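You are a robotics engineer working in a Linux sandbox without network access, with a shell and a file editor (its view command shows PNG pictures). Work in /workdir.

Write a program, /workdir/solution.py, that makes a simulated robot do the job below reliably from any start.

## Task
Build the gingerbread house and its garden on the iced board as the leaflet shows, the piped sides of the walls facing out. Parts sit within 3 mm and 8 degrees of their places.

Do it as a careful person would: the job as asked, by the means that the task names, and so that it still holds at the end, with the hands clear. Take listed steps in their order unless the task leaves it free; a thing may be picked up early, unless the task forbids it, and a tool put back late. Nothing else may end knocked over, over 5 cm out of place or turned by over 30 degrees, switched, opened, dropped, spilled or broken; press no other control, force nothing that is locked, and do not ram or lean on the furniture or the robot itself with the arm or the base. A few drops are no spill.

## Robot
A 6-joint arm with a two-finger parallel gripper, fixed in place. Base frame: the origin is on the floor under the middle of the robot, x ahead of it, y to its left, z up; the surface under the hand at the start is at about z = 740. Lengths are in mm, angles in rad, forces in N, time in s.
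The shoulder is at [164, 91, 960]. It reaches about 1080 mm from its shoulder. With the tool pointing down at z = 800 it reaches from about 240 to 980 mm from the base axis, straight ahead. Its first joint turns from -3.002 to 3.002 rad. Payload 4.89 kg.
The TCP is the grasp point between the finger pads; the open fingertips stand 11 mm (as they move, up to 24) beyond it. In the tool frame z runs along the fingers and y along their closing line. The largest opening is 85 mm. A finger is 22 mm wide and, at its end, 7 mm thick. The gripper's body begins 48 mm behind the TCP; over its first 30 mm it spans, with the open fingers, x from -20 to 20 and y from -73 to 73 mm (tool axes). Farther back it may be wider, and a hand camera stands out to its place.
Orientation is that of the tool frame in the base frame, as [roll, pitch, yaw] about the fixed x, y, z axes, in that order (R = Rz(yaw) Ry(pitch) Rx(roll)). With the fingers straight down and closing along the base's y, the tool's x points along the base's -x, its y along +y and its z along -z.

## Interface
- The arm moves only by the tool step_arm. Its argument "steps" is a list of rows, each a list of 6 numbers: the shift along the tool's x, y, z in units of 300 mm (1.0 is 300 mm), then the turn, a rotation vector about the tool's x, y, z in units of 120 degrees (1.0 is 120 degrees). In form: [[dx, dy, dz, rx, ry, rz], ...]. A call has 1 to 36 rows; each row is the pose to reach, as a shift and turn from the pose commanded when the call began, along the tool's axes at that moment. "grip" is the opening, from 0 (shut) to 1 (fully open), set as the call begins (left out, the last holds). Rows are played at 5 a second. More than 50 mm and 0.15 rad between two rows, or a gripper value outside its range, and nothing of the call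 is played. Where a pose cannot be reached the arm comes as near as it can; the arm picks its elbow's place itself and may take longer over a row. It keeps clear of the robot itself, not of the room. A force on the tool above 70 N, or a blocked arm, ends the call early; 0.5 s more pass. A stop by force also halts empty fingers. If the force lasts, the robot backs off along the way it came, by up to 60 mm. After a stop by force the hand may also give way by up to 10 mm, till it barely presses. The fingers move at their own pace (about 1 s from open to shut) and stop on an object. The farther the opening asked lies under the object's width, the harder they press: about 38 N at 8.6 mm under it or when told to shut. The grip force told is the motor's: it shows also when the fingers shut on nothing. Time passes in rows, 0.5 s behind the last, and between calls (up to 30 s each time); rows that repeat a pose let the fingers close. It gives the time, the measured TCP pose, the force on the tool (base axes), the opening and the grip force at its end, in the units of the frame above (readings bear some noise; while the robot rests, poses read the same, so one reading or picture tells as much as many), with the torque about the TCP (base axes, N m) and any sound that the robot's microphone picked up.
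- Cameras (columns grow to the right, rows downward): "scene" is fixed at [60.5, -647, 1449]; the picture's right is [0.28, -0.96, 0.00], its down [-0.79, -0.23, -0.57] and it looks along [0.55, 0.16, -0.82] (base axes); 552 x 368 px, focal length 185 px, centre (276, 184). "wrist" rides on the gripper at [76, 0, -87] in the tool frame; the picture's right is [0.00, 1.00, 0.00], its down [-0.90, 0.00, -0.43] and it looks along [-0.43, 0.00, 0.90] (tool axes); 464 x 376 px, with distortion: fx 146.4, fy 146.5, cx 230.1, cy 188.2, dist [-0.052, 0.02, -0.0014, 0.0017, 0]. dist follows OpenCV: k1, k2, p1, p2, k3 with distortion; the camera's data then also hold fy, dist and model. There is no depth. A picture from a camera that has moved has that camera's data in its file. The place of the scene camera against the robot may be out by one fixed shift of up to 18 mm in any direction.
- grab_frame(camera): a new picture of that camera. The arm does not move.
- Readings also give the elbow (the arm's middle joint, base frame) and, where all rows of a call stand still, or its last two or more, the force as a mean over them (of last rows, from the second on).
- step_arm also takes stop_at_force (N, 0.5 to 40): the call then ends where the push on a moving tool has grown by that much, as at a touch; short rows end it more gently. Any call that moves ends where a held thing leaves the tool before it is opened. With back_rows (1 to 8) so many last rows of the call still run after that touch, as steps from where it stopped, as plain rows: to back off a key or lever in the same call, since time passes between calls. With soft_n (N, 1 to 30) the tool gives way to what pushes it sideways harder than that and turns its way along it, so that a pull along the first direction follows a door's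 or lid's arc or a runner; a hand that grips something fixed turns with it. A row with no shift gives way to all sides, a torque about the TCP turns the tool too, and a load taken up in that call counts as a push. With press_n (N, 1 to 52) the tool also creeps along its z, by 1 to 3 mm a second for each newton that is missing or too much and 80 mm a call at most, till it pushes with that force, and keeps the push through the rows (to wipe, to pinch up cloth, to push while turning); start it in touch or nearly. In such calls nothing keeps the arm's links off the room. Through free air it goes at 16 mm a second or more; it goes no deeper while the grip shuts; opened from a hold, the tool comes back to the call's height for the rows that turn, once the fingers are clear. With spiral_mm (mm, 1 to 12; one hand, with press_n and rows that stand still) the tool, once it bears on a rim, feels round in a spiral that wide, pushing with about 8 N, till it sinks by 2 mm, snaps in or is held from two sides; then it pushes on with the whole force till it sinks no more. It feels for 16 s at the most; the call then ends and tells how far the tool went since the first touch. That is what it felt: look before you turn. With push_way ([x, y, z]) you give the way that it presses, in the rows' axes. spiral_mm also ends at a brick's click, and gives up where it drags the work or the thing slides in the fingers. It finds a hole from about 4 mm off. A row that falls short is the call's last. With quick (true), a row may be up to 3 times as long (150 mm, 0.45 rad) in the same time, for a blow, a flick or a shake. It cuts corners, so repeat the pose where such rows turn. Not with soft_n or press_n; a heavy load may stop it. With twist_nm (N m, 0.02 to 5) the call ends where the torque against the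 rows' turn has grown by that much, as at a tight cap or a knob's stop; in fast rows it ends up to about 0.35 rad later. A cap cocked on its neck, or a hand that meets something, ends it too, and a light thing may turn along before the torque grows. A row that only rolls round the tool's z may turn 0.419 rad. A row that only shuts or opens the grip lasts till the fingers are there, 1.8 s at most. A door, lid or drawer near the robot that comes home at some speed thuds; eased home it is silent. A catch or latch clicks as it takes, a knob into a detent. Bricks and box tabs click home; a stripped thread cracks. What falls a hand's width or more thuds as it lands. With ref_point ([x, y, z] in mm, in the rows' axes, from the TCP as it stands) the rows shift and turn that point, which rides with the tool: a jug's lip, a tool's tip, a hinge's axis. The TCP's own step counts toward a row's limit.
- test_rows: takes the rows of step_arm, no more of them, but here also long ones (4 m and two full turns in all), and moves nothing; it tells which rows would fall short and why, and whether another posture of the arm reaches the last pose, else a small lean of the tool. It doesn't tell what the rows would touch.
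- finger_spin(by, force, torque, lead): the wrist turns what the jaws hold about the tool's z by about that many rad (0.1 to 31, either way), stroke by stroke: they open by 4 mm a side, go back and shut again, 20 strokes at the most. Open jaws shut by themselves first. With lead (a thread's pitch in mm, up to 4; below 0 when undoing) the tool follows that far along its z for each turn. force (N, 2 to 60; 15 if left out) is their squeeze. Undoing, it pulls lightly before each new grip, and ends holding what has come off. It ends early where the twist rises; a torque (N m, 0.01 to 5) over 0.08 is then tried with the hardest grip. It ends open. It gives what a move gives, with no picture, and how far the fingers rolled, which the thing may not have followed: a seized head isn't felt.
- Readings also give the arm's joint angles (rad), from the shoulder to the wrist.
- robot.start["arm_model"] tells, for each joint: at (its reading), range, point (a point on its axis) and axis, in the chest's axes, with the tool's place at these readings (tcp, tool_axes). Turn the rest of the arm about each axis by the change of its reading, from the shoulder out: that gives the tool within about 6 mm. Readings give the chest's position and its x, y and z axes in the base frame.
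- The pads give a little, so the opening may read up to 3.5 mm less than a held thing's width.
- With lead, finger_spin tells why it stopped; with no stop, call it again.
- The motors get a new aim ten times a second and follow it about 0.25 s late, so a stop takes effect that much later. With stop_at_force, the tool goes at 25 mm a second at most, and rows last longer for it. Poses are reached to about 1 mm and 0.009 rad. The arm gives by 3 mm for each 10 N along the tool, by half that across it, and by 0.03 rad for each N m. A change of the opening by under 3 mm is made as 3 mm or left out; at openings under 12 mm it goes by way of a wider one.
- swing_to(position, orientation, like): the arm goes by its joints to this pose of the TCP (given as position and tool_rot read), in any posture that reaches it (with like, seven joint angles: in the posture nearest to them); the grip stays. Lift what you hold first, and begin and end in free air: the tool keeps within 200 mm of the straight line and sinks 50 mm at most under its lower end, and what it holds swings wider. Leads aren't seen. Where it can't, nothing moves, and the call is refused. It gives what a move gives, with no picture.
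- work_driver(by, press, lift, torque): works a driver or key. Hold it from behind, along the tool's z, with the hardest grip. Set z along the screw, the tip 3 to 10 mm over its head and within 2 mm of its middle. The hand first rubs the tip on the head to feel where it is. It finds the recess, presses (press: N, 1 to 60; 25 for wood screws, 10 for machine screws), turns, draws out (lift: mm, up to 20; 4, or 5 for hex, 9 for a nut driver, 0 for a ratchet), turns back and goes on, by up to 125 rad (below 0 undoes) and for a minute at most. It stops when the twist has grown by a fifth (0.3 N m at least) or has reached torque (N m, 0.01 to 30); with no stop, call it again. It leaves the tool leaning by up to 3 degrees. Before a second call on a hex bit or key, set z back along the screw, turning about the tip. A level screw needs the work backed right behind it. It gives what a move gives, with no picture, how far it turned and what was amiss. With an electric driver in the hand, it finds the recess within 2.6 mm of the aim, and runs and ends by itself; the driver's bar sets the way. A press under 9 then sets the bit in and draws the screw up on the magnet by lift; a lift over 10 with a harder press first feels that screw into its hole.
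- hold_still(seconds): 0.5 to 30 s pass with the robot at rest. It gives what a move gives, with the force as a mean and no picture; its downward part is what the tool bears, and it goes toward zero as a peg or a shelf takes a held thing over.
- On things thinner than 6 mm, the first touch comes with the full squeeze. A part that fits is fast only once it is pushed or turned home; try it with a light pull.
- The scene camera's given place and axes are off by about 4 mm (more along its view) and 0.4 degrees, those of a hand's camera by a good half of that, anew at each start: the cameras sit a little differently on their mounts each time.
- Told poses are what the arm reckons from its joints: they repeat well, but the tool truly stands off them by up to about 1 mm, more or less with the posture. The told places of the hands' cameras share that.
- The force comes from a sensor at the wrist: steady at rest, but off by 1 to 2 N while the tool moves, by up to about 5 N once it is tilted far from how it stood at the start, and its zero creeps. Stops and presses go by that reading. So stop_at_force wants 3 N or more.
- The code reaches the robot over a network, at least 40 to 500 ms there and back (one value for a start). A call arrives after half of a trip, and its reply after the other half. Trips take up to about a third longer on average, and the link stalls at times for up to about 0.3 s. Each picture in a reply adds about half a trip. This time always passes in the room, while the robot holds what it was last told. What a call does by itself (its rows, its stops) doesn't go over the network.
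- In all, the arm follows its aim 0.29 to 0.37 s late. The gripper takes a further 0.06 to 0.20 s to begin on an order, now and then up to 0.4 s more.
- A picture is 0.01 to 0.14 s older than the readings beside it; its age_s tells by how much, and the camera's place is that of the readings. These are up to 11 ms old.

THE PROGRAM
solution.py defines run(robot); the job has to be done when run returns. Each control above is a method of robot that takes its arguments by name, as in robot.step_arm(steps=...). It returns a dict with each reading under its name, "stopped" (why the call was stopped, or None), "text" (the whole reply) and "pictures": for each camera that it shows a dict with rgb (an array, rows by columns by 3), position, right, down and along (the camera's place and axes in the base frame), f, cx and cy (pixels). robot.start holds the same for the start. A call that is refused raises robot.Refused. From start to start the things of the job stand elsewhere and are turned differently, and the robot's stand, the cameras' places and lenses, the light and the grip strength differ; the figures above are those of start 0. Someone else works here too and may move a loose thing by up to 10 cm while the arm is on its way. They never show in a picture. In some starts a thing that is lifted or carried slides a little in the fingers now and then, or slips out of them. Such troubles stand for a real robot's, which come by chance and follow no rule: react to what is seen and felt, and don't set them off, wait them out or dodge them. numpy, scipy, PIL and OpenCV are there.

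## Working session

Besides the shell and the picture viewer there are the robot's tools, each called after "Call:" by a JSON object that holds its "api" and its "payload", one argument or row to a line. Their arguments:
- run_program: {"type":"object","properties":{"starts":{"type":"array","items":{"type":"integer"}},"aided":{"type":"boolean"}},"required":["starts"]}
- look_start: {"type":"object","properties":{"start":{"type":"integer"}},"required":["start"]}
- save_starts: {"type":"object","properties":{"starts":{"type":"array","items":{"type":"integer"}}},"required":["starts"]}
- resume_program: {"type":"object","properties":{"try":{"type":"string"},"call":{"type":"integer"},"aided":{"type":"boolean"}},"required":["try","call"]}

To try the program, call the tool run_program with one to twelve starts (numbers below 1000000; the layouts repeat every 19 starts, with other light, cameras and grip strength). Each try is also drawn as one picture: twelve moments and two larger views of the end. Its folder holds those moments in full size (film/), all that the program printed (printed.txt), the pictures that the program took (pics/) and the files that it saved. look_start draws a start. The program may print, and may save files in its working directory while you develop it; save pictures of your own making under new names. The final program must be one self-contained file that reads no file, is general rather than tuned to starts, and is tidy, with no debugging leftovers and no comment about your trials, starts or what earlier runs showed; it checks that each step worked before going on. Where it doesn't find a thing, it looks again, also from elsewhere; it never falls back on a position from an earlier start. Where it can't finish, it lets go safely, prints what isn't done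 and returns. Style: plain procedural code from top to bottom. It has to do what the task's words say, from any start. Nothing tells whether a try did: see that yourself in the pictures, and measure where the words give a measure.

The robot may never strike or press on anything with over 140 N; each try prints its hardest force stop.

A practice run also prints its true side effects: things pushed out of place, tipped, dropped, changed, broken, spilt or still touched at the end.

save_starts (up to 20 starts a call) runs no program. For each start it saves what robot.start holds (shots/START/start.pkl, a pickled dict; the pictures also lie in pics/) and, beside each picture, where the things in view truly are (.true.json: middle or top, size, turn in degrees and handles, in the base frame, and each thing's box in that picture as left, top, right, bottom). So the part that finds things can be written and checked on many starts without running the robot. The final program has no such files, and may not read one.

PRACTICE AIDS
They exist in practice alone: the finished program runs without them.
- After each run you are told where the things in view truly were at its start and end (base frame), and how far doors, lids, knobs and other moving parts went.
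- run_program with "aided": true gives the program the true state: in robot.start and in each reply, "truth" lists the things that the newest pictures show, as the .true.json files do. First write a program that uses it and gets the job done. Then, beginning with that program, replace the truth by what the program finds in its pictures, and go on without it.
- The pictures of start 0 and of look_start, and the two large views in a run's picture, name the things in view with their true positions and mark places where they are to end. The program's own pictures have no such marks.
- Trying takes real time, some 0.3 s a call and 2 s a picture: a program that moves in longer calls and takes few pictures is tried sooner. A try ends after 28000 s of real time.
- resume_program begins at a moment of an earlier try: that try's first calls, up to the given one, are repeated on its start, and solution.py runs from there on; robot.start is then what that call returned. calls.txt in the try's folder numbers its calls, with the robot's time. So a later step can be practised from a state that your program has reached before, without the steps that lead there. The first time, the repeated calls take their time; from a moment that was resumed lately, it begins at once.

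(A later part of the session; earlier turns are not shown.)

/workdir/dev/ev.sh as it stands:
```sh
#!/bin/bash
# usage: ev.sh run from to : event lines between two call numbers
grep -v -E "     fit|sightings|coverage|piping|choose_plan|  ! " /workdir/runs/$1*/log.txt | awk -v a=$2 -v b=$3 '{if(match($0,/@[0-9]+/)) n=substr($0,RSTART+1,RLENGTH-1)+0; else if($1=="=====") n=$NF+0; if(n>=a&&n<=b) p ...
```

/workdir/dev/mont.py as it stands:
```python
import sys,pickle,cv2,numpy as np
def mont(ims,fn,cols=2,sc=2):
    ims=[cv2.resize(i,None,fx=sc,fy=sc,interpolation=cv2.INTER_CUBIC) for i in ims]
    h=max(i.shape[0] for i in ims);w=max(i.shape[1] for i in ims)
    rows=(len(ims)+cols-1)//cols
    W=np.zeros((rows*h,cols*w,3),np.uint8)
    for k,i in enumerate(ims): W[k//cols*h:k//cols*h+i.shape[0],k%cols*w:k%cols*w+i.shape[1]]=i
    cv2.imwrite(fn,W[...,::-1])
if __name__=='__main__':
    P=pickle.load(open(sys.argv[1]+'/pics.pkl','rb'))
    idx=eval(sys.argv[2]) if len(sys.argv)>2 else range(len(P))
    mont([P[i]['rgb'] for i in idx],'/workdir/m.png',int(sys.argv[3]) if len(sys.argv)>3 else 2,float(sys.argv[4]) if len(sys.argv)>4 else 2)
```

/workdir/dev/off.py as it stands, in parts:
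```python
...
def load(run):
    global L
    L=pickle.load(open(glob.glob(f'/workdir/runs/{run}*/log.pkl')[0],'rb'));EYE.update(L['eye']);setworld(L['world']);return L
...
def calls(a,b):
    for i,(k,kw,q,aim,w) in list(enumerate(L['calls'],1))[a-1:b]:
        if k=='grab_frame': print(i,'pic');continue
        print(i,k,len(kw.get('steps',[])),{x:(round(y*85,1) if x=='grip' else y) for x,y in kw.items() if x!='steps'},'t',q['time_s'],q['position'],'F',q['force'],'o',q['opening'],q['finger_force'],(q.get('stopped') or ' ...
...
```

```bash
cd /workdir; cat dev/src/d_find.py
```

```text
# ---------------------------------------------------------------- finding the board and the racks

# How far a pose may be off: on the table, anywhere, and standing in a slot.
FLAT = np.array([1, 1, 1e-4, 1e-6, 1e-6, 0.01])
FREE = np.array([1, 1, 1, 0.05, 0.05, 0.05])
IN_SLOT = np.array([1.5, 0.6, 0.1, 0.04, 0.002, 0.01])


def flat_poses(centre, radius, step, yaws):
    span = np.arange(-radius, radius + 1, step)
    x, y, yaw = (a.ravel() for a in np.meshgrid(span, span, yaws))
    return nudges(np.c_[centre[0] + x, centre[1] + y, TABLE + 0 * x, 0 * x, 0 * x, yaw][np.hypot(x, y) <= radius])


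def fit_base(base, views, doubt):
    """Fits the board by its slots, a rack also by its outline and what stands in it. Tells whether it is there."""
    edges, before = SLOT_EDGES[base['name']], base['pose']
    if base['name'] != 'board':
        edges = np.vstack([edges, edges_with_riders(base)])
    share, pose = refine(base, views, FLAT * doubt, edges), base['pose']
    if share < 0.55 and len(views) > 1:
        # About that much still fits when it is shifted along its slots.
        nearby = pose @ nudges(RANDOM.normal(size=(800, 6)) * FLAT * (12, 12, 1, 1, 1, 2))
        put(base, search(edges, views, nearby, FLAT * 3, 4, 8)[0])
        other_share = refine(base, views, FLAT * 4, edges)
        if other_share > max(share + 0.2, 0.5):
            share, pose = other_share, base['pose']
    put(base, pose if share > 0.25 else before)
    return share > (0.4 if len(views) > 1 else 0.25)


def search_base(base, views, centre, radius):
    """Looks for the board or a rack around a point. Tells whether it is there."""
    poses, before = flat_poses(centre, radius, 14, np.arange(45) * 8 * DEG), base['pose']
    for other in bases():
        if other is not base:
            poses = poses[np.linalg.norm(poses[:, :2, 3] - other['pose'][:2, 3], axis=1) > 230]
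    edges = edges_with_riders(base)
    if base['name'] == 'board':
        edges = np.vstack([edges, SLOT_EDGES['board']])
    pose = search(edges, views, poses, FLAT * 7, 14)[0]
    turns = np.array([pose @ at(yaw=k * np.pi / 2) for k in range(4)])
    pose, score = max((search(edges, views, turn @ nudges(RANDOM.normal(size=(300, 6)) * FLAT * 4), FLAT * 3, 4, 8)
                       for turn in turns), key=lambda result: result[1])
    put(base, pose)
    if score > 0.12 and fit_base(base, views, 5):
        return True
    put(base, before)
    return False


def look_over(robot, spot):
    """A wide view of the table around a spot, from high up on the robot's side."""
    return look(robot, np.r_[spot[:2], TABLE + 400] - 90 * heading(bearing(spot)), bearing(spot) + np.pi)


def find_again(robot, base):
    """Looks from high up for a rack or the board that is not where it was. Tells whether it was found."""
    return search_base(base, [look_over(robot, base['pose'][:3, 3])], base['pose'][:3, 3], 140)


def find_board(robot):
    """Finds the board, and learns from it the camera's true mount and the colour of white."""
    board = new_thing('board', at())
    scene = make_view(robot.start['pictures']['scene'])
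    guess = search(SHAPES['board'][0]['edges'], [scene], flat_poses(SHOULDER, 900, 30, np.arange(12) * 15 * DEG),
                   FLAT * 14, 25, 60)[0]
    ahead = bearing(ARM['pose'][:3, 3])
    for spot in [guess[:3, 3]] + [SHOULDER + 620 * heading(ahead + turn * DEG) for turn in (0, -35, 35, -70, 70)]:
        overview = look_over(robot, spot)
        if not search_base(board, [overview], spot, 260):
            continue
        icing = carry(board['pose'], RANDOM.uniform((-130, -100, BOARD_TOP), (130, 100, BOARD_TOP), (500, 3)))
        white = np.median(overview['rgb'][index(overview, project(overview, icing))], 0)
        EYE['white'], EYE['mount'] = white / white[0], np.eye(4)
        overview['maps'] = colour_maps(overview['rgb'])
        centre, views = board['pose'][:3, 3], []
        for turn, height in ((140, 190), (80, 260), (20, 190), (290, 190), (230, 260), (185, 190)):
            azimuth = bearing(centre) + turn * DEG
            views.append(look(robot, centre + Z * height + 20 * heading(azimuth), azimuth))
        if refine(board, views, FLAT * 10, SLOT_EDGES['board'], (5, 4, 3, 2, 1.5, 1.5), calibrate=True) > 0.6:
            return board, [overview] + views
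    raise Failed('the board was not found')


def find_rack(robot, name, board, views):
    """Finds a rack with the plates in it, and adds the pictures taken of it to the views."""
    rack = new_thing(name, at(z=TABLE))
    for part, (x, y) in RACK_SLOTS[name].items():
        new_thing(part, at(x, y, TABLE + RACK_TOP - SLOT_DEPTH), rack)
    centre = board['pose'][:3, 3]
    for turn in (None, -30, 30, 0):
        wide = views[0] if turn is None else look_over(robot, SHOULDER + 640 * heading(bearing(centre) + turn * DEG))
        if search_base(rack, [wide], centre, 520):
            near = [look(robot, carry(rack['pose'], (x, y, 260)), yaw_of(rack['pose'])) for x, y in ((110, -70), (-30, -20))]
            if fit_base(rack, near, 5):
                views += near
                return
    raise Failed(f'the {name} was not found')


def fence_off_wall():
    """Marks off the end of the table beyond the first rack, where a wall may stand."""
    first, second = (rack['pose'][:3, 3] for rack in racks())
    ROOM['along'] = unit(first - second)
    ROOM['wall'] = (first + second) / 2 @ ROOM['along'] + 615


def fence_off_leaflet():
    """Marks off the table: the leaflet may begin right behind the farthest thing, the edge is a little before the racks."""
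    first, second = (rack['pose'][:3, 3] for rack in racks())
    away = unit(np.cross(Z, second - first))
    ROOM['away'] = away * np.sign(away @ (first - SHOULDER))
    ROOM['front'] = min((corners_of(base) @ ROOM['away']).min() for base in bases()) - 80
    ROOM['leaflet'] = max((corners_of(thing) @ ROOM['away']).max() for thing in WORLD) + 35


# ---------------------------------------------------------------- finding the parts

def colour_mask(view, name):
    """Where a view has a part's colour. The snowman shows as a pale spot, on the icing by its red marks."""
    maps = view['maps']
    if name != 'snowman':
        return maps[SHAPES[name][0]['colour']] > 0.5
    pale, red = (cv2.morphologyEx(maps[colour], cv2.MORPH_TOPHAT, np.ones((size, size), np.uint8))
                 for colour, size in ((WHITE, 31), (REDDISH, 7)))
    icing = cv2.blur(np.float32(render(view, bases())[1] == WHITE), (5, 5))
    return (red > 0.5) & (icing > 0.99) | (pale > 0.7) & (maps[GREY] > 0.5) & (icing < 0.01)


def resting_attitudes(name):
    """The ways a part lies on a level top, apart from turns about the vertical."""
    if name in PLATES:
        return [turned(X, np.pi / 2), turned(X, -np.pi / 2)]
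    if name == 'chimney':
        return [at()] + [turned(axis, np.pi / 2) for axis in (X, -X, Y, -Y)] + [turned(X, np.pi)]
    return [at()] if name == 'roof' else [turned(X, 80.2 * DEG)]


def unexplained(view, thing):
    """The view with all known parts but this one masked out."""
    known = render(view, [other for other in WORLD if other is not thing and other['name'] not in SLOTS])[1] >= 0
    return {**view, 'open': view['open'] & (cv2.dilate(known.astype(np.uint8), np.ones((5, 5), np.uint8)) == 0)}


def patches(view, name):
    """Patches that a part could account for, by colour and size: the middle's pixel and place of each.

    A patch with paper all round it, where the leaflet may be, is one of the leaflet's drawings.
    """
    sizes = np.sort(np.ptp(CORNERS[name], axis=0))
    least = 4 if name == 'snowman' else 0.04 * sizes[1] * sizes[2]
    mask = (colour_mask(view, name) & view['open']).astype(np.uint8)
    _, _, stats, middles = cv2.connectedComponentsWithStats(cv2.morphologyEx(mask, cv2.MORPH_CLOSE, np.ones((5, 5), np.uint8)))
    paper, found = cv2.blur(view['maps'][GREY] * view['open'], (41, 41)) / cv2.blur(view['open'] + 1e-3, (41, 41)), []
    for stat, middle in zip(stats[1:], middles[1:]):
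        point = at_height(view, middle, TABLE + 22)
        area = stat[4] * (carry(inv(camera(view)), point)[2] / view['lens'][0, 0]) ** 2
        in_range = point @ ROOM['away'] > ROOM['front'] and np.linalg.norm(point - nearest_base(point)['pose'][:3, 3]) < 400
        drawn = name in PLATES and ground(point) > TABLE and (paper[index(view, middle)] > 0.25 or ground(point) > TABLE + 260)
        if least < area < 3 * sizes[1] * sizes[2] and in_range and not drawn:
            found.append((middle, point))
    return found


def likely_poses(name, view, pixel, count=16000):
    """Random poses that put a part at a pixel, most of them resting on what is under it."""
    resting = np.array(resting_attitudes(name))
    poses = nudges(np.c_[np.zeros((count, 5)), RANDOM.uniform(-np.pi, np.pi, count)]) @ resting[RANDOM.integers(len(resting), size=count)]
    tumbled = RANDOM.random(count) < 0.65
    poses[tumbled, :3, :3] = Rotation.from_quat(RANDOM.normal(size=(tumbled.sum(), 4))).as_matrix()
    lift = -(poses[:, 2, :3] @ (CORNERS[name] - centroid(name)).T).min(1)
    lift += tumbled * (RANDOM.random(count) < 0.3) * RANDOM.uniform(-10, 120, count)
    eye, point = camera(view)[:3, 3], at_height(view, pixel, TABLE + 22)
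    scatter = RANDOM.normal(size=(count, 3)) * (1, 1, 0) * RANDOM.uniform(2, 11, (count, 1))
    heights = support_heights(point + scatter) + lift
    middles = eye + (point - eye) * ((heights - eye[2]) / (point[2] - eye[2]))[:, None] + scatter
    poses[:, :3, 3] = middles - poses[:, :3, :3] @ centroid(name)
    return poses


def sightings(name, views, thing=None):
    """Poses at which a part of this kind seems to lie, the likeliest first; near the thing, if one is given."""
    views = [unexplained(view, thing) for view in views]
    edges = SHAPES[name][0]['edges'] if name == 'lollipop' else EDGES[name]
    seeds = sorted(((np.linalg.norm(point - camera(view)[:3, 3]), pixel, point, view)
                    for view in views for pixel, point in patches(view, name)), key=lambda seed: seed[0])
    tried, found = [], []
    for _, pixel, point, view in seeds:
        far_off = thing and np.linalg.norm((point - middle_of(thing))[:2]) > 80
        if far_off or len(tried) > 11 or any(np.linalg.norm(point - other) < 12 for other in tried):
            continue
        tried.append(point)
        witnesses = [other for other in views if other is view or other['open'][index(other, project(other, point))]]
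        witnesses = views if thing else sorted(witnesses, key=lambda other: np.linalg.norm(camera(other)[:3, 3] - point))[:4]
        pose, score = search(edges, witnesses, likely_poses(name, view, pixel), FREE * (2.5, 2.5, 2.5, 1.6, 1.6, 1.6), 5, 40,
                             at(*centroid(name)))
        if name == 'snowman':
            score = min(score + 0.1, 2 * marks_shown(pose, witnesses))
        found.append((pose, score * len(witnesses) / (len(witnesses) + 0.3)))
    poses = [pose for pose, score in sorted(found, key=lambda result: -result[1]) if score > 0.12]
    return [pose for k, pose in enumerate(poses) if all(np.linalg.norm(pose[:3, 3] - other[:3, 3]) > 12 for other in poses[:k])]


def levelled(thing):
    """The pose of a part that lies nearly flat on the table, a rack or the board, squared up; else None."""
    name, pose = thing['name'], thing['pose'].copy()
    up = max((attitude[2, :3] for attitude in resting_attitudes(name)), key=lambda up: up @ pose[2, :3])
    if up @ pose[2, :3] < np.cos((4 if name in PLATES or name == 'roof' else 8) * DEG):
        return None
    middle = middle_of(thing)
    pose[:3, :3] = turned(np.cross(pose[:3, :3] @ up, Z), 1)[:3, :3] @ pose[:3, :3]
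    pose[:3, 3] = middle - pose[:3, :3] @ centroid(name)
    gap = carry(pose, CORNERS[name])[:, 2].min() - support_heights([middle])[0]
    return raised(pose, -gap) if -3 < gap < (4 if name == 'lollipop' else 3) else None


def fit_lollipop(lollipop, views):
    """Fits the ball, then the stick: in a hole if there is one under it, else wherever it shows."""
    ball, stick = (body['edges'] for body in SHAPES['lollipop'])
    share = refine(lollipop, views, FREE * (4, 4, 4, 1e-4, 1e-4, 1e-4), ball)
    centre = lollipop['pose'][:3, 3]
    for foot in holes():
        if np.linalg.norm(centre - foot - 41 * Z) < 7:
            seated = np.linalg.norm(centre - foot) < 43
            lollipop['pose'] = pointing(foot + 41 * unit(centre - foot) if seated else centre, centre - foot, X)
            return share
    poses = np.array([at(*centre, yaw * DEG) @ turned(X, tilt * DEG) for yaw in range(0, 360, 5) for tilt in range(35, 175, 4)])
    tips = centre - 41 * poses[:, :3, 2]
    lollipop['pose'] = search(stick, views, poses[tips[:, 2] > support_heights(tips) - 1.5], FREE * (0.1, 0.1, 0.1, 1, 1, 0), 2, 12)[0]
    share = min(share, refine(lollipop, views, FREE * (1, 1, 1, 1, 1, 1e-4)))
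    centre, axis = lollipop['pose'][:3, 3], lollipop['pose'][:3, 2]
    lollipop['pose'] = pointing(centre, axis, np.cross(Z, axis))
    return share


def holes():
    """The floors of the holes for lollipops."""
    return [carry(base['pose'], (x, y, TOPS[base['name']] - SLOT_DEPTH))
            for base in bases() for x, y, width, depth in SLOTS[base['name']] if width == depth]


def face_by_gumdrop(roof, views):
    """Turns the pose of a roof over, if the gumdrop shows on its other face."""
    poses = np.array([roof['pose'], roof['pose'] @ at(z=6) @ turned(X, np.pi)])
    roof['pose'] = poses[(likeness(SHAPES['roof'][1]['edges'], views, poses, 3) + (0.1, 0)).argmax()]


def is_resting(thing):
    """Tells whether a part is believed neither to hang in the air nor to reach into another."""
    skin = skin_of(thing)
    gap = gap_to_parts(skin, thing)
    return gap > -2.5 and min(gap, (skin[:, 2] - support_heights(skin)).min()) < 8


def fit_loose(thing, views):
    """Fits a part whose pose is roughly known. Gives how well it fits, from 0 to 1."""
    if thing['name'] == 'lollipop':
        share = fit_lollipop(thing, views)
    else:
        share = refine(thing, views, FREE * 4, reaches=(4, 3, 2, 1.5, 1.5))
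    if thing['name'] == 'roof':
        face_by_gumdrop(thing, views)
    free, level = thing['pose'], levelled(thing)
    if level is not None:
        thing['pose'] = level
        level_share = refine(thing, views, FLAT * (2, 2, 1, 1, 1, 5), pivot=inv(level) @ at(*middle_of(thing)), reaches=(2, 1.5, 1.5))
        if level_share < (0.6 if thing['name'] in ('lollipop', 'roof') else 0.88) * share:
            thing['pose'] = free
        share = max(share, level_share)
    if thing['name'] == 'snowman':
        colours = ramp(marks_shown(thing['pose'], views), 0.1, 0.3)
    else:
        # The shaded sides under the chimney's cap hardly show their colour, so a good outline makes up for it.
        colours = max(coverage(thing, views), ramp(share, 0.35, 0.65) * (thing['name'] == 'chimney'))
    return share * colours * (1 if is_resting(thing) else 0.6)


def look_alikes(name, pose):
    """A pose and the other one in which the part looks much the same."""
    if name in PLATES:
        return [pose, pose @ at(z=CORNERS[name][:, 2].max()) @ turned(Y, np.pi)]
    return [pose, pose @ at(yaw=np.pi / 2)] if name == 'chimney' else [pose]


def on_its_cap(guess, views):
    """The best pose near a guessed one for a chimney that stands upside down, and so hides its cap."""
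    height = support_heights([guess[:3, 3]])[0] - TABLE + CORNERS['chimney'][:, 2].max()
    poses = flat_poses(guess[:3, 3], 15, 3, np.arange(12) * 15 * DEG) @ at(z=height) @ turned(X, np.pi)
    return search(SHAPES['chimney'][0]['edges'], views, poses, FLAT * (2, 2, 1, 1, 1, 10), 3)[0]


def close_views(robot, thing, azimuth):
    """Two pictures of a thing; at a slant for the snowman's marks, and for what would else have the roofs behind it."""
    top = corners_of(thing)[:, 2].max()
    if thing['name'] == 'snowman' and not in_rack(thing) or thing['name'] in ('ridge', 'chimney') and top > TABLE + 115:
        return look_twice(robot, middle_of(thing), max(top + 85, TABLE + 150), azimuth, 90)
    return look_twice(robot, middle_of(thing), max(top + 130, TABLE + 175), azimuth)


def stand_in_slot(plate, views):
    """If a plate stands upright in a slot of a rack, it becomes one of that rack's plates."""
    rack = nearest_base(plate['pose'][:3, 3])
    pose = inv(rack['pose']) @ plate['pose']
    x, y, z = pose[:3, 3]
    for slot_x, slot_y, length, _ in SLOTS[rack['name']] if rack['name'] in RACK_SLOTS else []:
        if pose[2, 2] > 0.98 and abs(pose[0, 0]) > 0.997 and abs(x - slot_x) < length / 2 and np.hypot(y - slot_y, z - RACK_TOP + SLOT_DEPTH) < 3:
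            plate['base'] = rack
            plate['pose'] = rack['pose'] @ at(x, slot_y, RACK_TOP - SLOT_DEPTH, np.pi * (pose[0, 0] < 0))
            refine(plate, views, IN_SLOT, pivot=at())


def piping(plate, views, side):
    """The share of a standing plate's face, on that side along its y, that is not bare biscuit."""
    body = SHAPES[plate['name']][0]
    points = RANDOM.uniform((-60, 0, 14), (60, 0, 90), (3000, 3))
    points = carry(plate['pose'], points[body['distance'](points) < -2.9] + 3 * side * Y)
    bare = [1.0]
    for view in views:
        if carry(inv(plate['pose']), camera(view)[:3, 3])[1] * side > 25:
            seen = carry(inv(camera(view)), points)
            places = index(view, pixels(view, seen))
            bare += list(view['maps'][BROWN][places][view['open'][places] & (render(view, WORLD)[0][places] > seen[:, 2] - 8)])
    return 1 - np.mean(bare)


def face_by_piping(plate, views):
    """Turns the pose of a standing plate that is piped on one side only, if that side shows at its back."""
    if plate['name'] in PIPED and plate['pose'][2, 2] > 0.95 and piping(plate, views, 1) > piping(plate, views, -1) + 0.1:
        plate['pose'] = plate['pose'] @ at(yaw=np.pi)


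def examine(robot, name, guess):
    """Takes a close look for a part near a guessed pose. Enters it into the world and gives it, if it is there."""
    thing, views = new_thing(name, guess), []
    for turn in (90, 0):
        views += close_views(robot, thing, yaw_of(nearest_base(guess[:3, 3])['pose']) + turn * DEG)
        starts, results = [guess] + [thing['pose']] * (turn == 0) + sightings(name, views, thing)[:2], []
        if name == 'chimney':
            starts.append(on_its_cap(starts[-1], views))
        for start in starts:
            for thing['pose'] in look_alikes(name, start):
                results.append((fit_loose(thing, views), thing['pose']))
        score, thing['pose'] = max(results, key=lambda result: result[0])
        if name not in PLATES and score > 0.45 and (name == 'lollipop' or levelled(thing) is not None):
            return thing
    # From above, little shows of a plate that stands in a slot.
    standing = name in PLATES and thing['pose'][2, 2] > 0.98 and gates_at(name, thing['pose'])
    if score < (0.17 if standing else 0.25):
        forget(thing)
        return None
    if name in PLATES:
        stand_in_slot(thing, views)
        face_by_piping(thing, views)
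    return thing


def seek(robot, name, spot):
    """Looks for a part around a spot, then over each rack and the board. Gives it, or None."""
    yaw = yaw_of(nearest_base(spot)['pose'])
    ROOM['missing'].add(name)
    elsewhere = sorted((carry(base['pose'], (0, y, 0)) for base in bases() for y in (-150, 50)),
                       key=lambda place: np.linalg.norm(place - spot))
    for place, turn in [(spot, 90), (spot, 0)] + [(place, 90) for place in elsewhere]:
        views = look_twice(robot, place, TABLE + 290, yaw + turn * DEG)
        for guess in sightings(name, views)[:2]:
            thing = examine(robot, name, guess)
            if thing:
                ROOM['missing'].discard(name)
                return thing
    return None


def find_loose(robot, name, count, views):
    """Enters up to count loose parts of a kind into the world: sighted in the views and confirmed from close by."""
    found = []
    for guess in sightings(name, views)[:count + 2]:
        if len(found) < count and all(np.linalg.norm(guess[:3, 3] - other['pose'][:3, 3]) > 18 for other in found):
            found += filter(None, [examine(robot, name, guess)])
    for _ in range(count - len(found)):
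        seek(robot, name, carry(racks()[0]['pose'], (0, -150, 0)))


def confirm(robot, thing):
    """Looks whether a part stands in its rack or on the board as believed, and corrects its pose."""
    name, base = thing['name'], thing['base']
    azimuth = yaw_of(thing['pose'] if name in PLATES else base['pose'] @ at(yaw=np.pi / 2))
    views = close_views(robot, thing, azimuth)
    if not fit_base(base, views, 2):
        find_again(robot, base)
        views = close_views(robot, thing, azimuth)
        fit_base(base, views, 4)
    if name == 'lollipop':
        share = fit_lollipop(thing, views)
    elif base['name'] == 'board':
        share = refine(thing, views, FREE * (1.5, 1.5, 1.5, 0.6, 0.3, 0.4))
    else:
        share = refine(thing, views, IN_SLOT, pivot=at())
    if in_rack(thing):
        face_by_piping(thing, views)
    return share > 0.2 and coverage(thing, views) > 0.4


def still_there(thing, view):
    """Tells whether a view shows a part at its believed pose, by its colour or by its outline."""
    return coverage(thing, [view]) > 0.25 or refine(thing, [view], FREE * 0.01, reaches=(1.5,)) > 0.35


def locate(robot, thing):
    """Finds a part anew: where it is believed to be, or else wherever it is. Gives it, or None."""
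    name, believed = thing['name'], thing['pose']
    if thing['base'] and confirm(robot, thing):
        return thing
    forget(thing)
    return examine(robot, name, believed) or seek(robot, name, believed[:3, 3])
```

```bash
cd /workdir; dev/ev.sh 048_start360 270 360 200; grep -n "  ! " runs/048_start360/log.txt | cut -c1-200 | tail -40
```

```text
 build@272: done [1. 2.7] 
===== forked tree 272
 plan@276 cost 1.8 w 6 tool (430,-579,803 -134/179) goal (498,-488,750 -134/0.0) [10]
 take@280: 3.6 force 40 
 sink@285: 0.0 xy [ 0.5 -0.5] 
 build@291: done [2.2 0.9] 
===== forked tree 291
 plan@295 cost 1.8 w 6 tool (781,-233,803 48/179) goal (652,-331,750 -134/0.0) [10]
 take@299: 4.1 force 40 
 sink@305: 8.4 xy [ 0. -0.3] 
 build@311: done [0.9 0.3] 
===== pointed tree 311
 plan@315 cost 4.9 w 6 tool (388,-536,831 45/179) goal (499,-488,760 -44/0.0) [60, 30]
 take@319: 4.1 force 40 
 sink@324: -0.2 xy [ 0.2 -0.4] 
 build@330: done [1.3 0.6] 
===== pointed tree 330
 plan@334 cost 5.2 w 6 tool (736,-193,831 -131/179) goal (653,-332,760 135/0.0) [60, 30]
 take@338: 4.1 force 40 
 sink@343: -0.3 xy [ 0.4 -0.4] 
 build@349: done [0.7 0.7] 
===== snowman 349
 plan@353 cost 1.8 w 6 tool (360,-487,796 45/180) goal (433,-427,750 -134/0.0) [10]
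 take@357: 4.1 force 41 
129:  ! 132 stopped in row 13: the held thing left the tool; the commanded pose is ['heard: thud']
```

```bash
cd /workdir; cat dev/dbg.py | head -150; cat dev/off.py
```

```text
# ======== development wrapper
import pickle as _pk, time as _tm, traceback as _tb, builtins as _b
_LOG={'calls':[],'fits':[],'plans':[],'marks':[]}
_EV=[]
np.set_printoptions(precision=2,suppress=True,linewidth=170)
_F=open('log.txt','w')
def print(*a,**k): _b.print(*a,**k,file=_F,flush=True)
def _p(T):
    z=T[:3,2];return '(%.1f,%.1f,%.1f yaw %.1f tilt %.1f)'%(*T[:3,3],np.degrees(yaw_of(T)),np.degrees(np.arccos(np.clip(z[2],-1,1))))
def _w(): return [(t['name'],t['pose'],t['base'] and t['base']['name']) for t in WORLD]
def _n(): return _LOG.get('n',0)
class _Rec:
    def __init__(s,r): s.r=r;s.start=r.start;s.Refused=r.Refused;s.n=0
    def __getattr__(s,k):
        def f(**kw):
            if s.n==globals().get('_CAP'): s.n+=1; raise Failed('cap')
            r=getattr(s.r,k)(**kw);s.n+=1
            q={a:b for a,b in r.items() if a!='pictures'}
            if r.get('pictures'):
                q['pictures']={c:{**p,'rgb':cv2.imencode('.png',p['rgb'])[1]} for c,p in r['pictures'].items()}
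                for p in r['pictures'].values(): p['n']=s.n
            _LOG['calls'].append((k,kw,q,ARM.get('aim'),_w() if r.get('pictures') else None));_LOG['n']=s.n
            h=[l for l in r['text'].split('\n') if 'heard' in l]
            if h or (r.get('stopped') and 'changed by as much' not in r['stopped']): print('  !',s.n,(r['stopped'] or '')[:70],h)
            return r
        return f
_mv=make_view
def make_view(p):
    v=_mv(p);v['n']=p.get('n',0);return v
_rf=refine
def refine(thing,views,sigma,edges=None,*a,**k):
    p0=thing['pose'];r=_rf(thing,views,sigma,edges,*a,**k);d=difference(p0,thing['pose'])
    print('     fit',thing['name'],[v['n'] for v in views],'share %.2f'%r,'d',np.r_[d[:3],np.degrees(d[3:])].round(1),_p(thing['pose']))
    _LOG['fits'].append(dict(name=thing['name'],views=[v['n'] for v in views],before=p0,pose=thing['pose'],share=r,eye=dict(EYE),world=_w()))
    return r
def _wrap(name,after,before=None):
    f=globals()[name]
    def g(*a,**k):
        if before: before(*a)
        t=_tm.process_time();r=f(*a,**k);s=after(r,*a)
        if s: print('  %s@%d:'%(name,_n()),s,'cpu %.0f'%(_tm.process_time()-t) if _tm.process_time()-t>4 else '')
        return r
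    globals()[name]=g
def _ev(s): _EV.append(s);return s
def _pl(r,thing): 
    _LOG['plans'].append(dict(name=thing['name'],pose=thing['pose'],plan=r,world=_w(),n=_n()))
    return 'cost %.1f w %.0f tool %s -> %s goal %s'%(r['cost'],r['width'],_p(r['tool']),_p(r['goal']@r['hand']),_p(r['goal']))
_wrap('coverage',lambda r,t,v:'%s %.2f'%(t['name'],r))
_wrap('piping',lambda r,t,v,s:'%d %.3f'%(s,r))
_wrap('sightings',lambda r,n,v,*a:'%s %s'%(n,[_p(p) for p in r[:4]]))
_wrap('examine',lambda r,ro,n,g:'%s %s %s'%(n,r and _p(r['pose']),r and r['base'] and r['base']['name']))
_wrap('seek',lambda r,ro,n,s:_ev('seek-'+n[:4]+('' if r else '-NONE')))
_wrap('confirm',lambda r,ro,t:None if r else _ev('unconf-'+t['name'][:4]))
_wrap('choose_plan',lambda r,t,*a:None if r[1] else _ev('det-'+t['name'][:4]) if r[0] else (_LOG['plans'].append(dict(name=t['name'],pose=t['pose'],plan=None,world=_w(),n=_n())),_ev('NOPLAN-'+t['name'][:4]))[1])
_wrap('make_room',lambda r,*a:None,lambda ro,t,*a:print('  ',_ev('room-'+t['name'][:4])))
_wrap('drag',lambda r,ro,t,*a:_ev('drag-'+t['name'][:4]+('' if r else '-NONE')))
_wrap('choose_drag',lambda r,t,*a:r and '%s %s %s'%(_p(r[0]),r[1],r[2]))
_wrap('straighten',lambda r,*a:_ev('str'))
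_wrap('transfer',lambda r,*a:None,lambda ro,t,p,g:print('  plan@%d'%_n(),_pl(p,t),g))
_wrap('take',lambda r,ro,t,p:'opening %.1f force %.1f'%(ARM['opening'],ARM['squeeze']) if r else _ev('miss-'+t['name'][:4]))
_wrap('sink',lambda r,ro,t,p:'%.1f xy %s'%(r,(ARM['pose'][:2,3]-t[:2,3]).round(1)))
_wrap('slide_in_fingers',lambda r,*a:'%.1f'%r)
_wrap('spiral',lambda r,*a:'ok' if r is not None else _ev('nospiral-'+ARM['held']['name'][:4]))
_wrap('peck',lambda r,ro,t,*a:'ok %s'%(r[:2,3]-t[:2,3]) if r is not None else _ev('nopeck-'+ARM['held']['name'][:4]))
_wrap('seek_dropped',lambda r,*a:None,lambda ro:print('  ',_ev('DROP-'+ARM['held']['name'][:4]),_p(ARM['pose'])))
_wrap('search_base',lambda r,b,*a:(_ev('rebase') if len(WORLD)>21 else '')+' %s %s'%(b['name'],r))
_wrap('put_aside',lambda r,ro,t:_ev('aside-'+t['name'][:4]))
_wrap('review',lambda r,*a:_ev('amiss%s'%r) if r else 'none')
_wrap('build',lambda r,ro,b,k,d,*a:'done %s'%np.round(np.array(pose_gap(LEAFLET[k][0],d[k]['pose'],b['pose']@LEAFLET[k][1]))*(1,57.3),1) if r else _ev('FAIL-'+LEAFLET[k][0][:4]),lambda ro,b,k,*a:print('=====',LEAFLET[k][0],_n()))
_run=run
def run(robot):
    t0=_tm.time();rec=_Rec(robot)
    _LOG['start']=robot.start
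    try: _run(rec)
    except Exception: print(_tb.format_exc());_ev('EXCEPTION')
    _LOG['world']=_w();_LOG['eye']=EYE
    _pk.dump(_LOG,open('log.pkl','wb'))
    print('EVENTS',' '.join(_EV))
    _b.print(' '.join(_EV)[-300:],'|',open('log.txt').read().split('\n')[-3][:100])
    _b.print('calls',rec.n,'real %.0f'%(_tm.time()-t0),'cpu %.0f'%_tm.process_time())
import glob,pickle,sys,os,json,time
sys.path.insert(0,'/workdir/dev')
from mont import mont
exec(''.join(open(f).read() for f in sorted(glob.glob('/workdir/dev/src/[a-z]_*.py'))))
start_afresh()
np.set_printoptions(precision=2,suppress=True,linewidth=170)
def P(T):
    z=T[:3,2];return '(%.1f,%.1f,%.1f yaw %.1f tilt %.1f)'%(*T[:3,3],np.degrees(yaw_of(T)),np.degrees(np.arccos(np.clip(z[2],-1,1))))
def load(run):
    global L
    L=pickle.load(open(glob.glob(f'/workdir/runs/{run}*/log.pkl')[0],'rb'));EYE.update(L['eye']);setworld(L['world']);return L
def setworld(w):
    WORLD[:]=[]
    for e in w: new_thing(e[0],e[1])
    for t,e in zip(WORLD,w):
        if len(e)>2: t['base']=e[2] and named(e[2])[0]; continue
        for b in bases():
            q=carry(inv(b['pose']),t['pose'][:3,3])
            if t['name'] in PLATES and abs(q[0])<150 and abs(q[1])<140 and q[2]<25: t['base']=b
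    if len(racks())==2: fence_off_leaflet(); fence_off_wall()
def at_pic(n): setworld(L['calls'][n-1][4])
def pics(): return [i+1 for i,c in enumerate(L['calls']) if c[2].get('pictures')]
def pic(n):
    p=dict(list(L['calls'][n-1][2]['pictures'].values())[0]);p['rgb']=cv2.imdecode(p['rgb'],1);return p
def V(n):
    v=make_view(pic(n));v['n']=n;return v
def named(n): return [t for t in WORLD if t['name']==n]
def draw(v,things=None,sc=2,around=None,size=120,gain=1.0):
    im=cv2.resize(np.clip(v['rgb']*gain,0,255).astype(np.uint8),None,fx=sc,fy=sc,interpolation=cv2.INTER_CUBIC)
    D=render(v,WORLD)[0]
    for t in (WORLD if things is None else things):
        e=np.vstack([EDGES[t['name']],SLOT_EDGES[t['name']]]) if t['name'] in SLOTS else EDGES[t['name']]
        u,n,l,d=(a[0] for a in outline(e,v,t['pose'][None]))
        k=(l>0)&(D[index(v,u+2*n)]>d-6)
        for q in (u[k]+.5)*sc-.5:
            if abs(q).max()<1e4: cv2.circle(im,tuple(np.round(q*16).astype(int)),8 if sc<4 else 14,(0,255,255),-1,cv2.LINE_AA,4)
    if around is not None:
        c=(project(v,np.array(around,float))+.5)*sc;im=cv2.getRectSubPix(im,(int(size*sc),int(size*sc)),tuple(map(float,np.round(c)+.5)))
    cv2.putText(im,str(v.get('n','')),(3,14),0,.5,(255,255,0),1)
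    return im
def show(ims,cols=2,fn='m.png'): mont(ims,'/workdir/'+fn,cols,1)
def classes(v):
    col=np.array([[140,70,20],[255,0,0],[255,100,200],[0,200,0],[0,100,255],[150,150,150]])
    return np.clip(np.einsum('khw,kc->hwc',v['maps'][:6],col),0,255).astype(np.uint8)
def orth(v,T,z,w,h,res=.5,grid=10):
    x,y=np.meshgrid(np.arange(-w/2,w/2,res)+res/2,np.arange(h/2,-h/2,-res)-res/2)
    m=project(v,carry(T,np.stack([x,y,x*0+z],-1))).astype(np.float32)
    im=np.clip(cv2.remap(v['rgb'],m,None,cv2.INTER_CUBIC),0,255).astype(np.uint8)
    if grid:
        for gx in np.arange(-w/2,w/2,grid):
            for gy in np.arange(-h/2,h/2,grid):
                i,j=int(round((h/2-gy)/res)),int(round((gx+w/2)/res));im[i-1:i+1,j-1:j+1]=(255,255,0) if gx%50==0 or gy%50==0 else (0,255,255)
    return im
def why(tool,width,thing):
    h=skyline(thing); pts=carry(tool,np.vstack([swept_hand(width),hand_points(width)]))
    near=sorted((round(distance_from(SHAPES[o['name']],carry(inv(o['pose']),pts)),1),o['name']) for o in WORLD if o is not thing)[:2]
    return dict(reach=[reachable(p) for p in (tool,raised(tool,25),tool@at(z=-40))],stretch=np.round(wrist(tool[:3,3],tool[:3,2])[2:]),roll=round(roll_of(tool)/DEG),wrist=round(height_over(h,wrist_points(tool))),ground=round((pts[:,2]-ground(pts)).min(),1),near=near)
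def start_world(r):
    load(r); f=[f for f in L['fits'] if f['name']=='wall'][0]; setworld(f['world'])
    for t in named('lollipop'):
        c,a=t['pose'][:3,3],t['pose'][:3,2]
        if a[2]<.95:
            t['pose']=pointing(c,a,np.cross(Z,a)); l=levelled(t)
            if l is not None: t['pose']=l
    return named('board')[0]
def calls(a,b):
    for i,(k,kw,q,aim,w) in list(enumerate(L['calls'],1))[a-1:b]:
        if k=='grab_frame': print(i,'pic');continue
        print(i,k,len(kw.get('steps',[])),{x:(round(y*85,1) if x=='grip' else y) for x,y in kw.items() if x!='steps'},'t',q['time_s'],q['position'],'F',q['force'],'o',q['opening'],q['finger_force'],(q.get('stopped') or '')[:50])
def plan_world(k):
    p=[p for p in L['plans'] if p['n']==k][0]; setworld(p['world'])
    return [t for t in named(p['name']) if np.allclose(t['pose'],p['pose'])][0]
def PL(p): return p and 'cost %.1f w %d tips %s appr %s lean %.0f->%.0f goal %s'%(p['cost'],p['width'],carry(p['hand'],(0,0,tip_length(p['width']))).round(1),p['hand'][:3,2].round(2),np.degrees(np.arccos(min(1,-p['tool'][2,2]))),np.degrees(np.arccos(min(1,-(p['goal']@p['hand'])[2,2]))),P(p['goal']))
def chain(t,goal,n=5,quiet=False):
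    out=[]
    for k in range(n):
        t0=time.time(); fence_off_leaflet(); p,d=choose_plan(t,goal,0); out.append(p)
        if not quiet: print('  %.0fs'%(time.time()-t0),d,PL(p))
        if d or not p: return d,out
        t['pose']=own_frame(t['name'],p['goal']); t['base']=None
        if t['name'] in PLATES and t['pose'][2,2]>.99: t['base']=nearest_base(t['pose'][:3,3])
    return False,out
def track(word):
    """prints when the true places of the things named so change"""
    known=[]
    for i,c in enumerate(L['calls'],1):
        for t in c[2].get('truth',[]):
            if word in t['name']:
                p=np.array(t['centre'])
                if not any(np.linalg.norm(p-k)<4 for k in known): known.append(p);print(' ',i,t['name'],p,t['yaw'],t.get('tilt'))
```

```bash
cd /workdir; cat > /tmp/a.py <<'E'
exec(open('dev/off.py').read())
load('048_start360')
calls(277,350)
E
python3 /tmp/a.py | cut -c1-190
```

```text
277 step_arm 9 {'grip': 15.0} t 646.3 [430.6, -578.7, 843.5] F [0.0, -0.2, 0.6] o 15.1 0.0 
278 pic
279 step_arm 11 {'stop_at_force': 5} t 649.8 [430.5, -579.1, 803.5] F [-0.1, 0.3, -0.1] o 15.1 0.0 
280 step_arm 3 {'grip': 0.0} t 652.0 [430.6, -579.1, 803.5] F [-0.3, -0.3, 0.0] o 3.6 40.0 
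281 step_arm 2 {} t 653.3 [430.3, -578.9, 819.2] F [-0.1, -0.4, -0.6] o 3.6 40.0 
282 step_arm 9 {} t 656.1 [498.8, -489.1, 855.2] F [0.4, -0.2, -0.1] o 3.6 39.5 
283 pic
284 step_arm 7 {'stop_at_force': 5} t 658.8 [497.9, -488.5, 831.1] F [-0.1, -0.3, -0.1] o 3.6 40.2 
285 step_arm 10 {'stop_at_force': 4} t 661.8 [498.1, -488.8, 809.5] F [0.3, -0.5, 1.7] o 3.6 39.3 
286 step_arm 3 {'grip': 15.0} t 663.7 [498.0, -488.8, 808.6] F [0.2, -0.3, 0.0] o 14.9 0.0 
287 step_arm 3 {} t 665.2 [497.8, -488.5, 848.5] F [0.1, -0.1, -0.3] o 14.9 0.0 
288 step_arm 7 {} t 667.6 [512.4, -395.8, 892.6] F [-0.3, -0.8, 0.1] o 14.9 0.1 
289 pic
290 step_arm 9 {} t 670.7 [590.5, -473.4, 893.5] F [0.2, -0.2, 0.2] o 14.9 0.1 
291 pic
292 step_arm 14 {} t 675.1 [873.4, -211.2, 857.0] F [-0.3, -0.2, -0.5] o 14.9 0.1 
293 pic
294 step_arm 5 {} t 677.4 [790.4, -139.7, 856.6] F [0.6, -0.9, -0.4] o 14.9 0.0 
295 pic
296 step_arm 27 {'grip': 15.0} t 684.5 [781.3, -232.9, 843.7] F [0.2, -0.2, 0.0] o 14.9 0.1 
297 pic
298 step_arm 11 {'stop_at_force': 5} t 688.1 [781.6, -233.0, 803.9] F [0.0, -0.2, 0.3] o 14.9 0.1 
299 step_arm 3 {'grip': 0.0} t 690.0 [781.6, -233.0, 803.9] F [0.2, -0.4, -0.3] o 4.1 40.9 
300 step_arm 2 {} t 691.4 [781.4, -232.9, 819.1] F [0.2, -0.5, -0.9] o 4.1 40.2 
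301 step_arm 13 {} t 694.9 [652.7, -331.5, 856.0] F [0.2, -0.2, 0.1] o 4.1 40.6 
302 pic
303 step_arm 7 {'stop_at_force': 5} t 697.7 [653.5, -333.0, 832.1] F [0.0, -0.3, 0.2] o 4.1 40.6 
304 step_arm 10 {'stop_at_force': 4} t 700.0 [653.6, -333.0, 818.3] F [-0.2, -0.1, -0.6] o 4.1 40.7 stopped in row 7: the force on the tool changed by
305 step_arm 6 {'stop_at_force': 4} t 701.3 [653.6, -332.9, 818.3] F [-0.1, -0.1, -0.4] o 4.1 40.6 stopped in row 3: the force on the tool changed by
306 step_arm 3 {'grip': 15.0} t 703.2 [653.6, -333.0, 818.3] F [0.0, 0.1, -0.1] o 14.9 0.1 
307 step_arm 3 {} t 704.8 [653.4, -332.8, 858.1] F [0.4, -0.4, -0.4] o 14.9 0.0 
308 step_arm 9 {} t 707.5 [638.7, -425.8, 892.8] F [0.5, 0.1, 0.2] o 14.9 0.1 
309 pic
310 step_arm 9 {} t 710.8 [560.7, -348.3, 892.8] F [-0.4, -0.3, 0.7] o 14.9 0.0 
311 pic
312 step_arm 13 {} t 715.0 [295.2, -552.3, 867.2] F [0.2, 0.0, -0.3] o 14.9 0.0 
313 pic
314 step_arm 5 {} t 717.2 [373.7, -629.1, 866.8] F [-0.1, 0.0, -0.2] o 14.9 0.1 
315 pic
316 step_arm 5 {'grip': 15.0} t 720.5 [388.0, -536.2, 871.3] F [-0.3, -0.1, 0.1] o 14.9 0.1 
317 pic
318 step_arm 11 {'stop_at_force': 5} t 724.0 [388.3, -536.9, 831.4] F [0.1, -0.8, 0.4] o 14.9 0.0 
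319 step_arm 3 {'grip': 0.0} t 726.1 [388.3, -536.9, 830.9] F [0.2, -0.5, 0.5] o 4.1 40.2 
320 step_arm 2 {} t 727.4 [388.2, -536.7, 846.5] F [-0.1, 0.1, -0.7] o 4.1 40.6 
321 step_arm 19 {} t 732.2 [499.0, -488.6, 943.3] F [-0.5, -0.5, -0.1] o 4.1 40.2 
322 pic
323 step_arm 7 {'stop_at_force': 5} t 735.0 [499.1, -488.9, 918.4] F [0.4, -0.3, 0.0] o 4.1 40.6 
324 step_arm 27 {'stop_at_force': 4} t 741.1 [499.2, -488.9, 846.7] F [-0.2, 0.0, 0.5] o 4.1 40.3 stopped in row 27: the force on the tool changed b
325 step_arm 3 {'grip': 15.0} t 742.9 [499.2, -488.9, 846.7] F [-0.4, 0.1, -0.1] o 14.9 0.1 
326 step_arm 3 {} t 744.4 [499.1, -488.8, 886.4] F [0.1, -0.3, -1.0] o 14.9 0.0 
327 step_arm 5 {} t 746.3 [514.4, -581.7, 882.8] F [-0.2, 0.6, 0.0] o 14.9 0.1 
328 pic
329 step_arm 7 {} t 749.0 [592.2, -502.9, 882.7] F [0.4, -0.5, 0.3] o 14.9 0.1 
330 pic
331 step_arm 16 {} t 753.9 [729.2, -287.6, 865.7] F [-0.4, -1.0, 0.0] o 14.9 0.0 
332 pic
333 step_arm 5 {} t 756.2 [645.8, -215.1, 866.5] F [-0.2, -0.5, -0.2] o 14.9 0.0 
334 pic
335 step_arm 25 {'grip': 15.0} t 763.5 [736.8, -193.6, 869.9] F [-1.1, -0.1, -0.1] o 14.9 0.0 
336 pic
337 step_arm 10 {'stop_at_force': 5} t 766.9 [737.4, -194.2, 830.7] F [0.0, -0.7, 0.1] o 14.9 0.0 
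338 step_arm 3 {'grip': 0.0} t 768.8 [737.4, -194.2, 830.7] F [0.1, -0.6, 0.6] o 4.1 40.5 
339 step_arm 3 {} t 770.3 [737.1, -193.4, 846.6] F [-0.1, 0.0, -0.7] o 4.1 40.6 
340 step_arm 18 {} t 774.9 [653.1, -332.1, 942.4] F [-0.4, -0.3, -0.2] o 4.1 40.4 
341 pic
342 step_arm 7 {'stop_at_force': 5} t 777.8 [654.0, -331.9, 918.8] F [-0.1, 0.2, -0.4] o 4.1 40.2 
343 step_arm 27 {'stop_at_force': 4} t 784.1 [654.2, -332.2, 846.4] F [-0.5, 0.2, 2.4] o 4.1 40.5 
344 step_arm 3 {'grip': 15.0} t 786.1 [654.2, -332.2, 845.7] F [-0.2, -0.3, -0.2] o 14.9 0.1 
345 step_arm 3 {} t 787.7 [654.3, -332.0, 885.7] F [-0.2, 0.0, -0.4] o 14.9 0.1 
346 step_arm 9 {} t 790.5 [669.2, -425.0, 883.2] F [0.2, 0.0, 0.4] o 14.9 0.1 
347 pic
348 step_arm 7 {} t 793.2 [746.4, -346.5, 882.6] F [-0.2, -0.4, -0.6] o 14.9 0.1 
349 pic
350 step_arm 17 {} t 798.2 [452.2, -471.4, 850.6] F [-0.2, -0.4, -0.1] o 14.9 0.1 
```

```bash
cd /workdir; for d in runs/04[3-8]_start*; do [ -f $d/log.txt ] && echo -n "$(basename $d): " && grep "take@" $d/log.txt | grep opening | awk '$3<8 && $5>15 {printf "%s/%d ",$3,$5}' && echo; done | cut -c1-190
```

```text
043_start269: 
044_start269: 
045_start286: 5.2/34 4.4/33 4.4/34 4.4/33 4.4/34 4.8/34 4.8/35 4.8/34 4.8/34 5.2/34 5.2/34 5.2/35 4.8/34 4.4/34 4.4/34 4.8/34 4.4/34 4.4/34 4.4/33 4.0/32 5.2/34 4.8/34 4.8/35 
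045_start289: 4.8/39 4.8/39 4.3/39 4.3/40 4.3/39 4.3/40 4.3/39 4.3/40 4.3/40 4.3/38 4.3/39 4.1/38 4.3/39 3.6/38 3.6/39 3.6/39 4.1/39 4.1/39 4.1/39 4.1/39 4.3/39 3.6/38 4.8/40 4.8/40 
045_start291: 5.4/20 6.1/20 5.4/20 5.4/20 5.4/20 5.4/20 5.4/21 6.1/20 6.1/20 5.4/20 6.1/20 5.4/20 5.4/20 5.4/20 5.1/20 5.4/21 
045_start296: 5.2/33 4.8/32 4.8/33 4.8/33 4.4/33 4.0/32 4.0/32 5.2/33 5.2/33 4.8/33 4.8/33 4.0/33 4.0/32 4.8/32 4.8/33 4.8/33 4.8/33 4.8/33 4.8/33 4.8/33 4.4/32 4.4/33 4.8/32 4.0/33 
046_start305: 5.2/31 4.8/30 4.8/31 4.8/32 5.2/31 5.2/32 4.8/31 4.4/31 4.4/30 4.8/31 4.4/31 4.4/31 4.4/30 5.2/32 5.2/32 
046_start307: 4.8/37 4.8/37 4.0/37 4.5/38 4.8/37 4.5/38 4.5/38 4.5/37 4.5/38 4.5/38 4.5/38 3.5/36 4.0/37 4.5/38 5.1/38 
046_start308: 5.5/22 6.0/23 5.5/22 5.5/22 5.5/22 5.5/22 5.2/22 5.5/22 5.2/22 5.2/22 5.2/22 5.5/22 5.2/21 6.0/23 6.0/22 
046_start310: 4.9/33 4.9/32 4.9/33 4.9/33 4.9/33 4.9/33 4.3/32 4.9/33 4.9/33 4.3/33 4.3/33 4.9/33 4.1/32 4.9/32 4.3/33 4.3/32 5.1/34 4.3/33 
046_start312: 4.9/36 4.9/37 4.3/36 4.1/37 4.3/36 4.9/37 4.1/36 4.3/36 4.3/36 4.3/37 4.3/36 4.3/36 4.3/36 4.9/38 4.9/37 
046_start313: 6.1/18 6.1/18 5.7/18 5.2/18 6.1/18 5.7/18 5.7/19 5.7/18 5.2/18 5.7/18 5.2/17 5.7/18 5.2/17 6.1/19 6.1/19 
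046_start315: 5.6/22 5.6/22 5.3/22 5.3/22 5.6/22 5.6/22 5.6/23 5.3/22 5.6/22 5.3/21 5.3/21 5.6/22 5.3/22 6.0/22 5.6/23 
046_start316: 5.6/22 5.9/22 5.6/22 5.3/23 5.9/22 5.9/23 5.3/22 5.3/22 5.6/22 5.3/21 5.3/22 5.6/22 5.6/22 5.6/22 5.6/23 
046_start318: 4.3/34 4.3/33 4.3/34 3.9/34 5.1/35 4.7/35 4.3/34 4.3/35 4.3/35 3.9/33 4.3/35 3.9/34 3.9/34 4.3/35 5.1/35 
046_start319: 5.9/19 5.5/19 5.5/19 5.5/19 5.9/19 5.5/20 5.5/19 5.2/19 5.5/20 5.5/19 5.5/19 5.5/19 5.5/20 5.9/20 5.9/20 
046_start321: 5.3/28 4.7/28 4.3/28 4.3/28 4.7/28 4.7/28 5.3/29 4.7/28 4.7/28 4.7/28 4.7/28 4.7/29 4.7/28 5.3/29 5.3/29 
046_start322: 6.0/23 5.6/23 5.6/23 5.2/23 5.6/23 5.6/23 4.8/23 5.2/23 5.2/23 5.2/23 5.2/23 5.2/22 5.6/23 5.2/23 6.0/24 
047_start313: 6.1/18 6.1/18 5.7/18 5.2/18 6.1/18 5.7/19 5.7/18 5.7/18 5.7/19 5.2/18 5.7/19 5.2/18 5.7/18 5.7/19 5.2/18 6.1/19 5.7/18 
047_start315: 5.6/22 5.6/21 5.3/22 5.3/22 5.6/22 5.6/22 5.6/22 5.6/22 5.3/22 5.6/22 5.3/22 5.3/22 5.6/22 5.3/22 6.0/23 5.6/22 
047_start323: 5.1/24 5.7/24 4.9/24 5.1/25 5.1/25 5.1/25 5.7/25 5.7/25 4.9/24 5.1/25 4.9/24 5.1/24 5.1/25 5.1/25 5.1/25 5.7/26 5.1/25 
047_start325: 5.6/24 5.2/24 5.2/25 5.2/25 5.2/24 5.2/25 5.6/24 5.2/25 5.2/25 5.2/25 4.8/24 5.2/26 4.8/24 5.2/25 5.2/25 6.0/26 5.2/25 5.6/25 
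047_start327: 4.5/41 4.8/41 4.5/42 4.5/42 4.5/41 4.5/42 4.5/41 4.8/41 3.6/41 3.6/40 3.6/41 3.9/41 3.6/41 3.9/41 3.9/41 3.9/41 3.9/41 3.9/42 3.6/40 5.3/43 5.3/42 
047_start328: 4.8/38 4.4/37 3.9/37 3.9/36 3.9/37 3.9/37 4.4/37 4.4/38 3.9/37 4.4/38 4.4/37 4.4/38 4.4/37 3.7/37 4.4/37 4.4/38 4.8/38 
047_start332: 5.6/22 5.6/22 5.6/22 5.2/23 6.0/22 5.6/22 5.6/23 5.6/22 5.2/22 5.2/22 5.2/22 5.6/22 5.2/22 5.6/23 5.6/22 
047_start333: 5.5/19 5.9/20 5.2/20 5.5/21 5.5/20 5.5/20 5.5/20 5.2/20 5.5/20 5.5/21 5.2/20 5.2/20 5.5/20 5.9/21 5.5/21 
047_start334: 4.9/40 4.5/40 3.8/39 3.5/41 4.5/40 4.5/40 4.5/40 3.8/40 4.5/40 3.5/40 3.5/40 4.5/40 3.8/40 4.9/41 4.5/41 
047_start337: 4.8/28 4.8/27 4.8/28 4.3/29 5.5/29 5.3/28 4.8/28 4.8/28 4.8/29 4.3/28 4.8/28 4.3/28 4.8/28 4.8/28 5.3/29 
047_start339: 5.9/21 5.9/21 5.6/21 5.3/21 5.6/22 5.6/22 5.6/22 5.3/21 5.6/21 5.6/21 5.6/22 5.6/21 5.3/21 5.6/21 5.6/21 5.6/21 5.6/21 5.6/22 
047_start340: 5.7/26 5.1/25 4.9/25 4.9/26 5.1/26 5.1/25 5.1/26 4.9/25 5.1/26 5.1/26 5.1/25 5.1/26 5.1/25 5.7/27 5.7/26 
048_start339: 5.9/22 5.9/21 5.6/21 5.3/21 5.6/21 5.9/21 5.6/22 5.3/21 5.6/21 5.6/21 5.6/21 5.6/21 5.3/21 5.3/20 5.6/22 5.6/22 
048_start340: 5.7/26 5.1/25 4.9/25 4.9/26 5.1/25 5.1/25 5.1/27 4.9/25 5.1/25 5.1/26 5.1/25 5.1/26 5.1/25 5.7/27 5.7/26 
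048_start343: 5.6/27 5.2/28 4.9/27 5.2/28 5.2/27 5.6/27 5.2/27 4.9/27 4.9/27 5.2/28 4.9/28 4.9/28 4.5/27 5.6/28 5.2/28 
048_start345: 4.8/39 4.4/39 4.1/39 4.4/40 4.4/39 4.4/39 4.1/39 4.1/39 4.4/39 4.4/39 4.1/39 3.7/38 4.1/39 4.4/40 4.8/40 
048_start348: 5.3/29 5.3/29 5.3/29 4.8/30 5.3/29 5.3/30 4.8/30 4.8/29 4.8/29 4.5/29 4.8/30 4.8/29 4.8/29 5.3/30 4.8/29 
048_start349: 4.8/39 4.8/39 4.0/39 4.0/39 4.8/39 4.4/39 4.4/40 3.6/39 3.6/39 4.0/39 4.0/39 4.0/39 4.4/39 4.8/41 4.8/40 
048_start350: 4.8/35 5.2/35 4.8/34 4.4/35 4.4/34 4.8/35 4.1/35 4.8/35 4.4/34 4.8/35 4.4/35 4.4/35 4.8/35 5.2/36 4.8/35 
048_start354: 4.8/40 4.8/40 4.4/40 3.9/40 4.8/41 4.8/40 3.7/40 3.9/40 3.9/40 3.7/40 3.9/40 4.4/40 4.4/40 3.9/41 4.4/41 
048_start355: 5.3/28 4.8/29 4.8/30 4.8/29 5.3/29 5.3/29 4.5/29 5.3/29 4.5/29 4.5/29 4.5/28 4.5/28 4.5/29 4.5/29 4.5/28 5.6/30 5.3/30 5.3/30 
048_start356: 5.1/24 5.1/23 5.1/23 5.1/23 5.1/24 4.8/23 5.4/24 5.4/24 5.1/24 5.1/24 5.1/24 4.8/23 5.1/24 4.8/23 4.8/23 5.1/25 5.4/24 
048_start360: 4.8/41 4.8/40 4.3/40 4.1/41 4.3/40 4.3/39 4.1/40 4.3/40 3.6/40 4.1/40 4.1/40 4.1/40 4.1/41 4.1/39 4.3/40 4.1/40 4.8/41 
048_start363: 5.3/30 4.7/30 4.7/31 4.7/30 5.3/30 5.6/31 5.3/31 5.3/30 4.7/31 4.7/30 4.7/30 4.7/30 4.3/30 5.3/31 4.3/30 5.3/30 5.3/31 5.3/31 
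```

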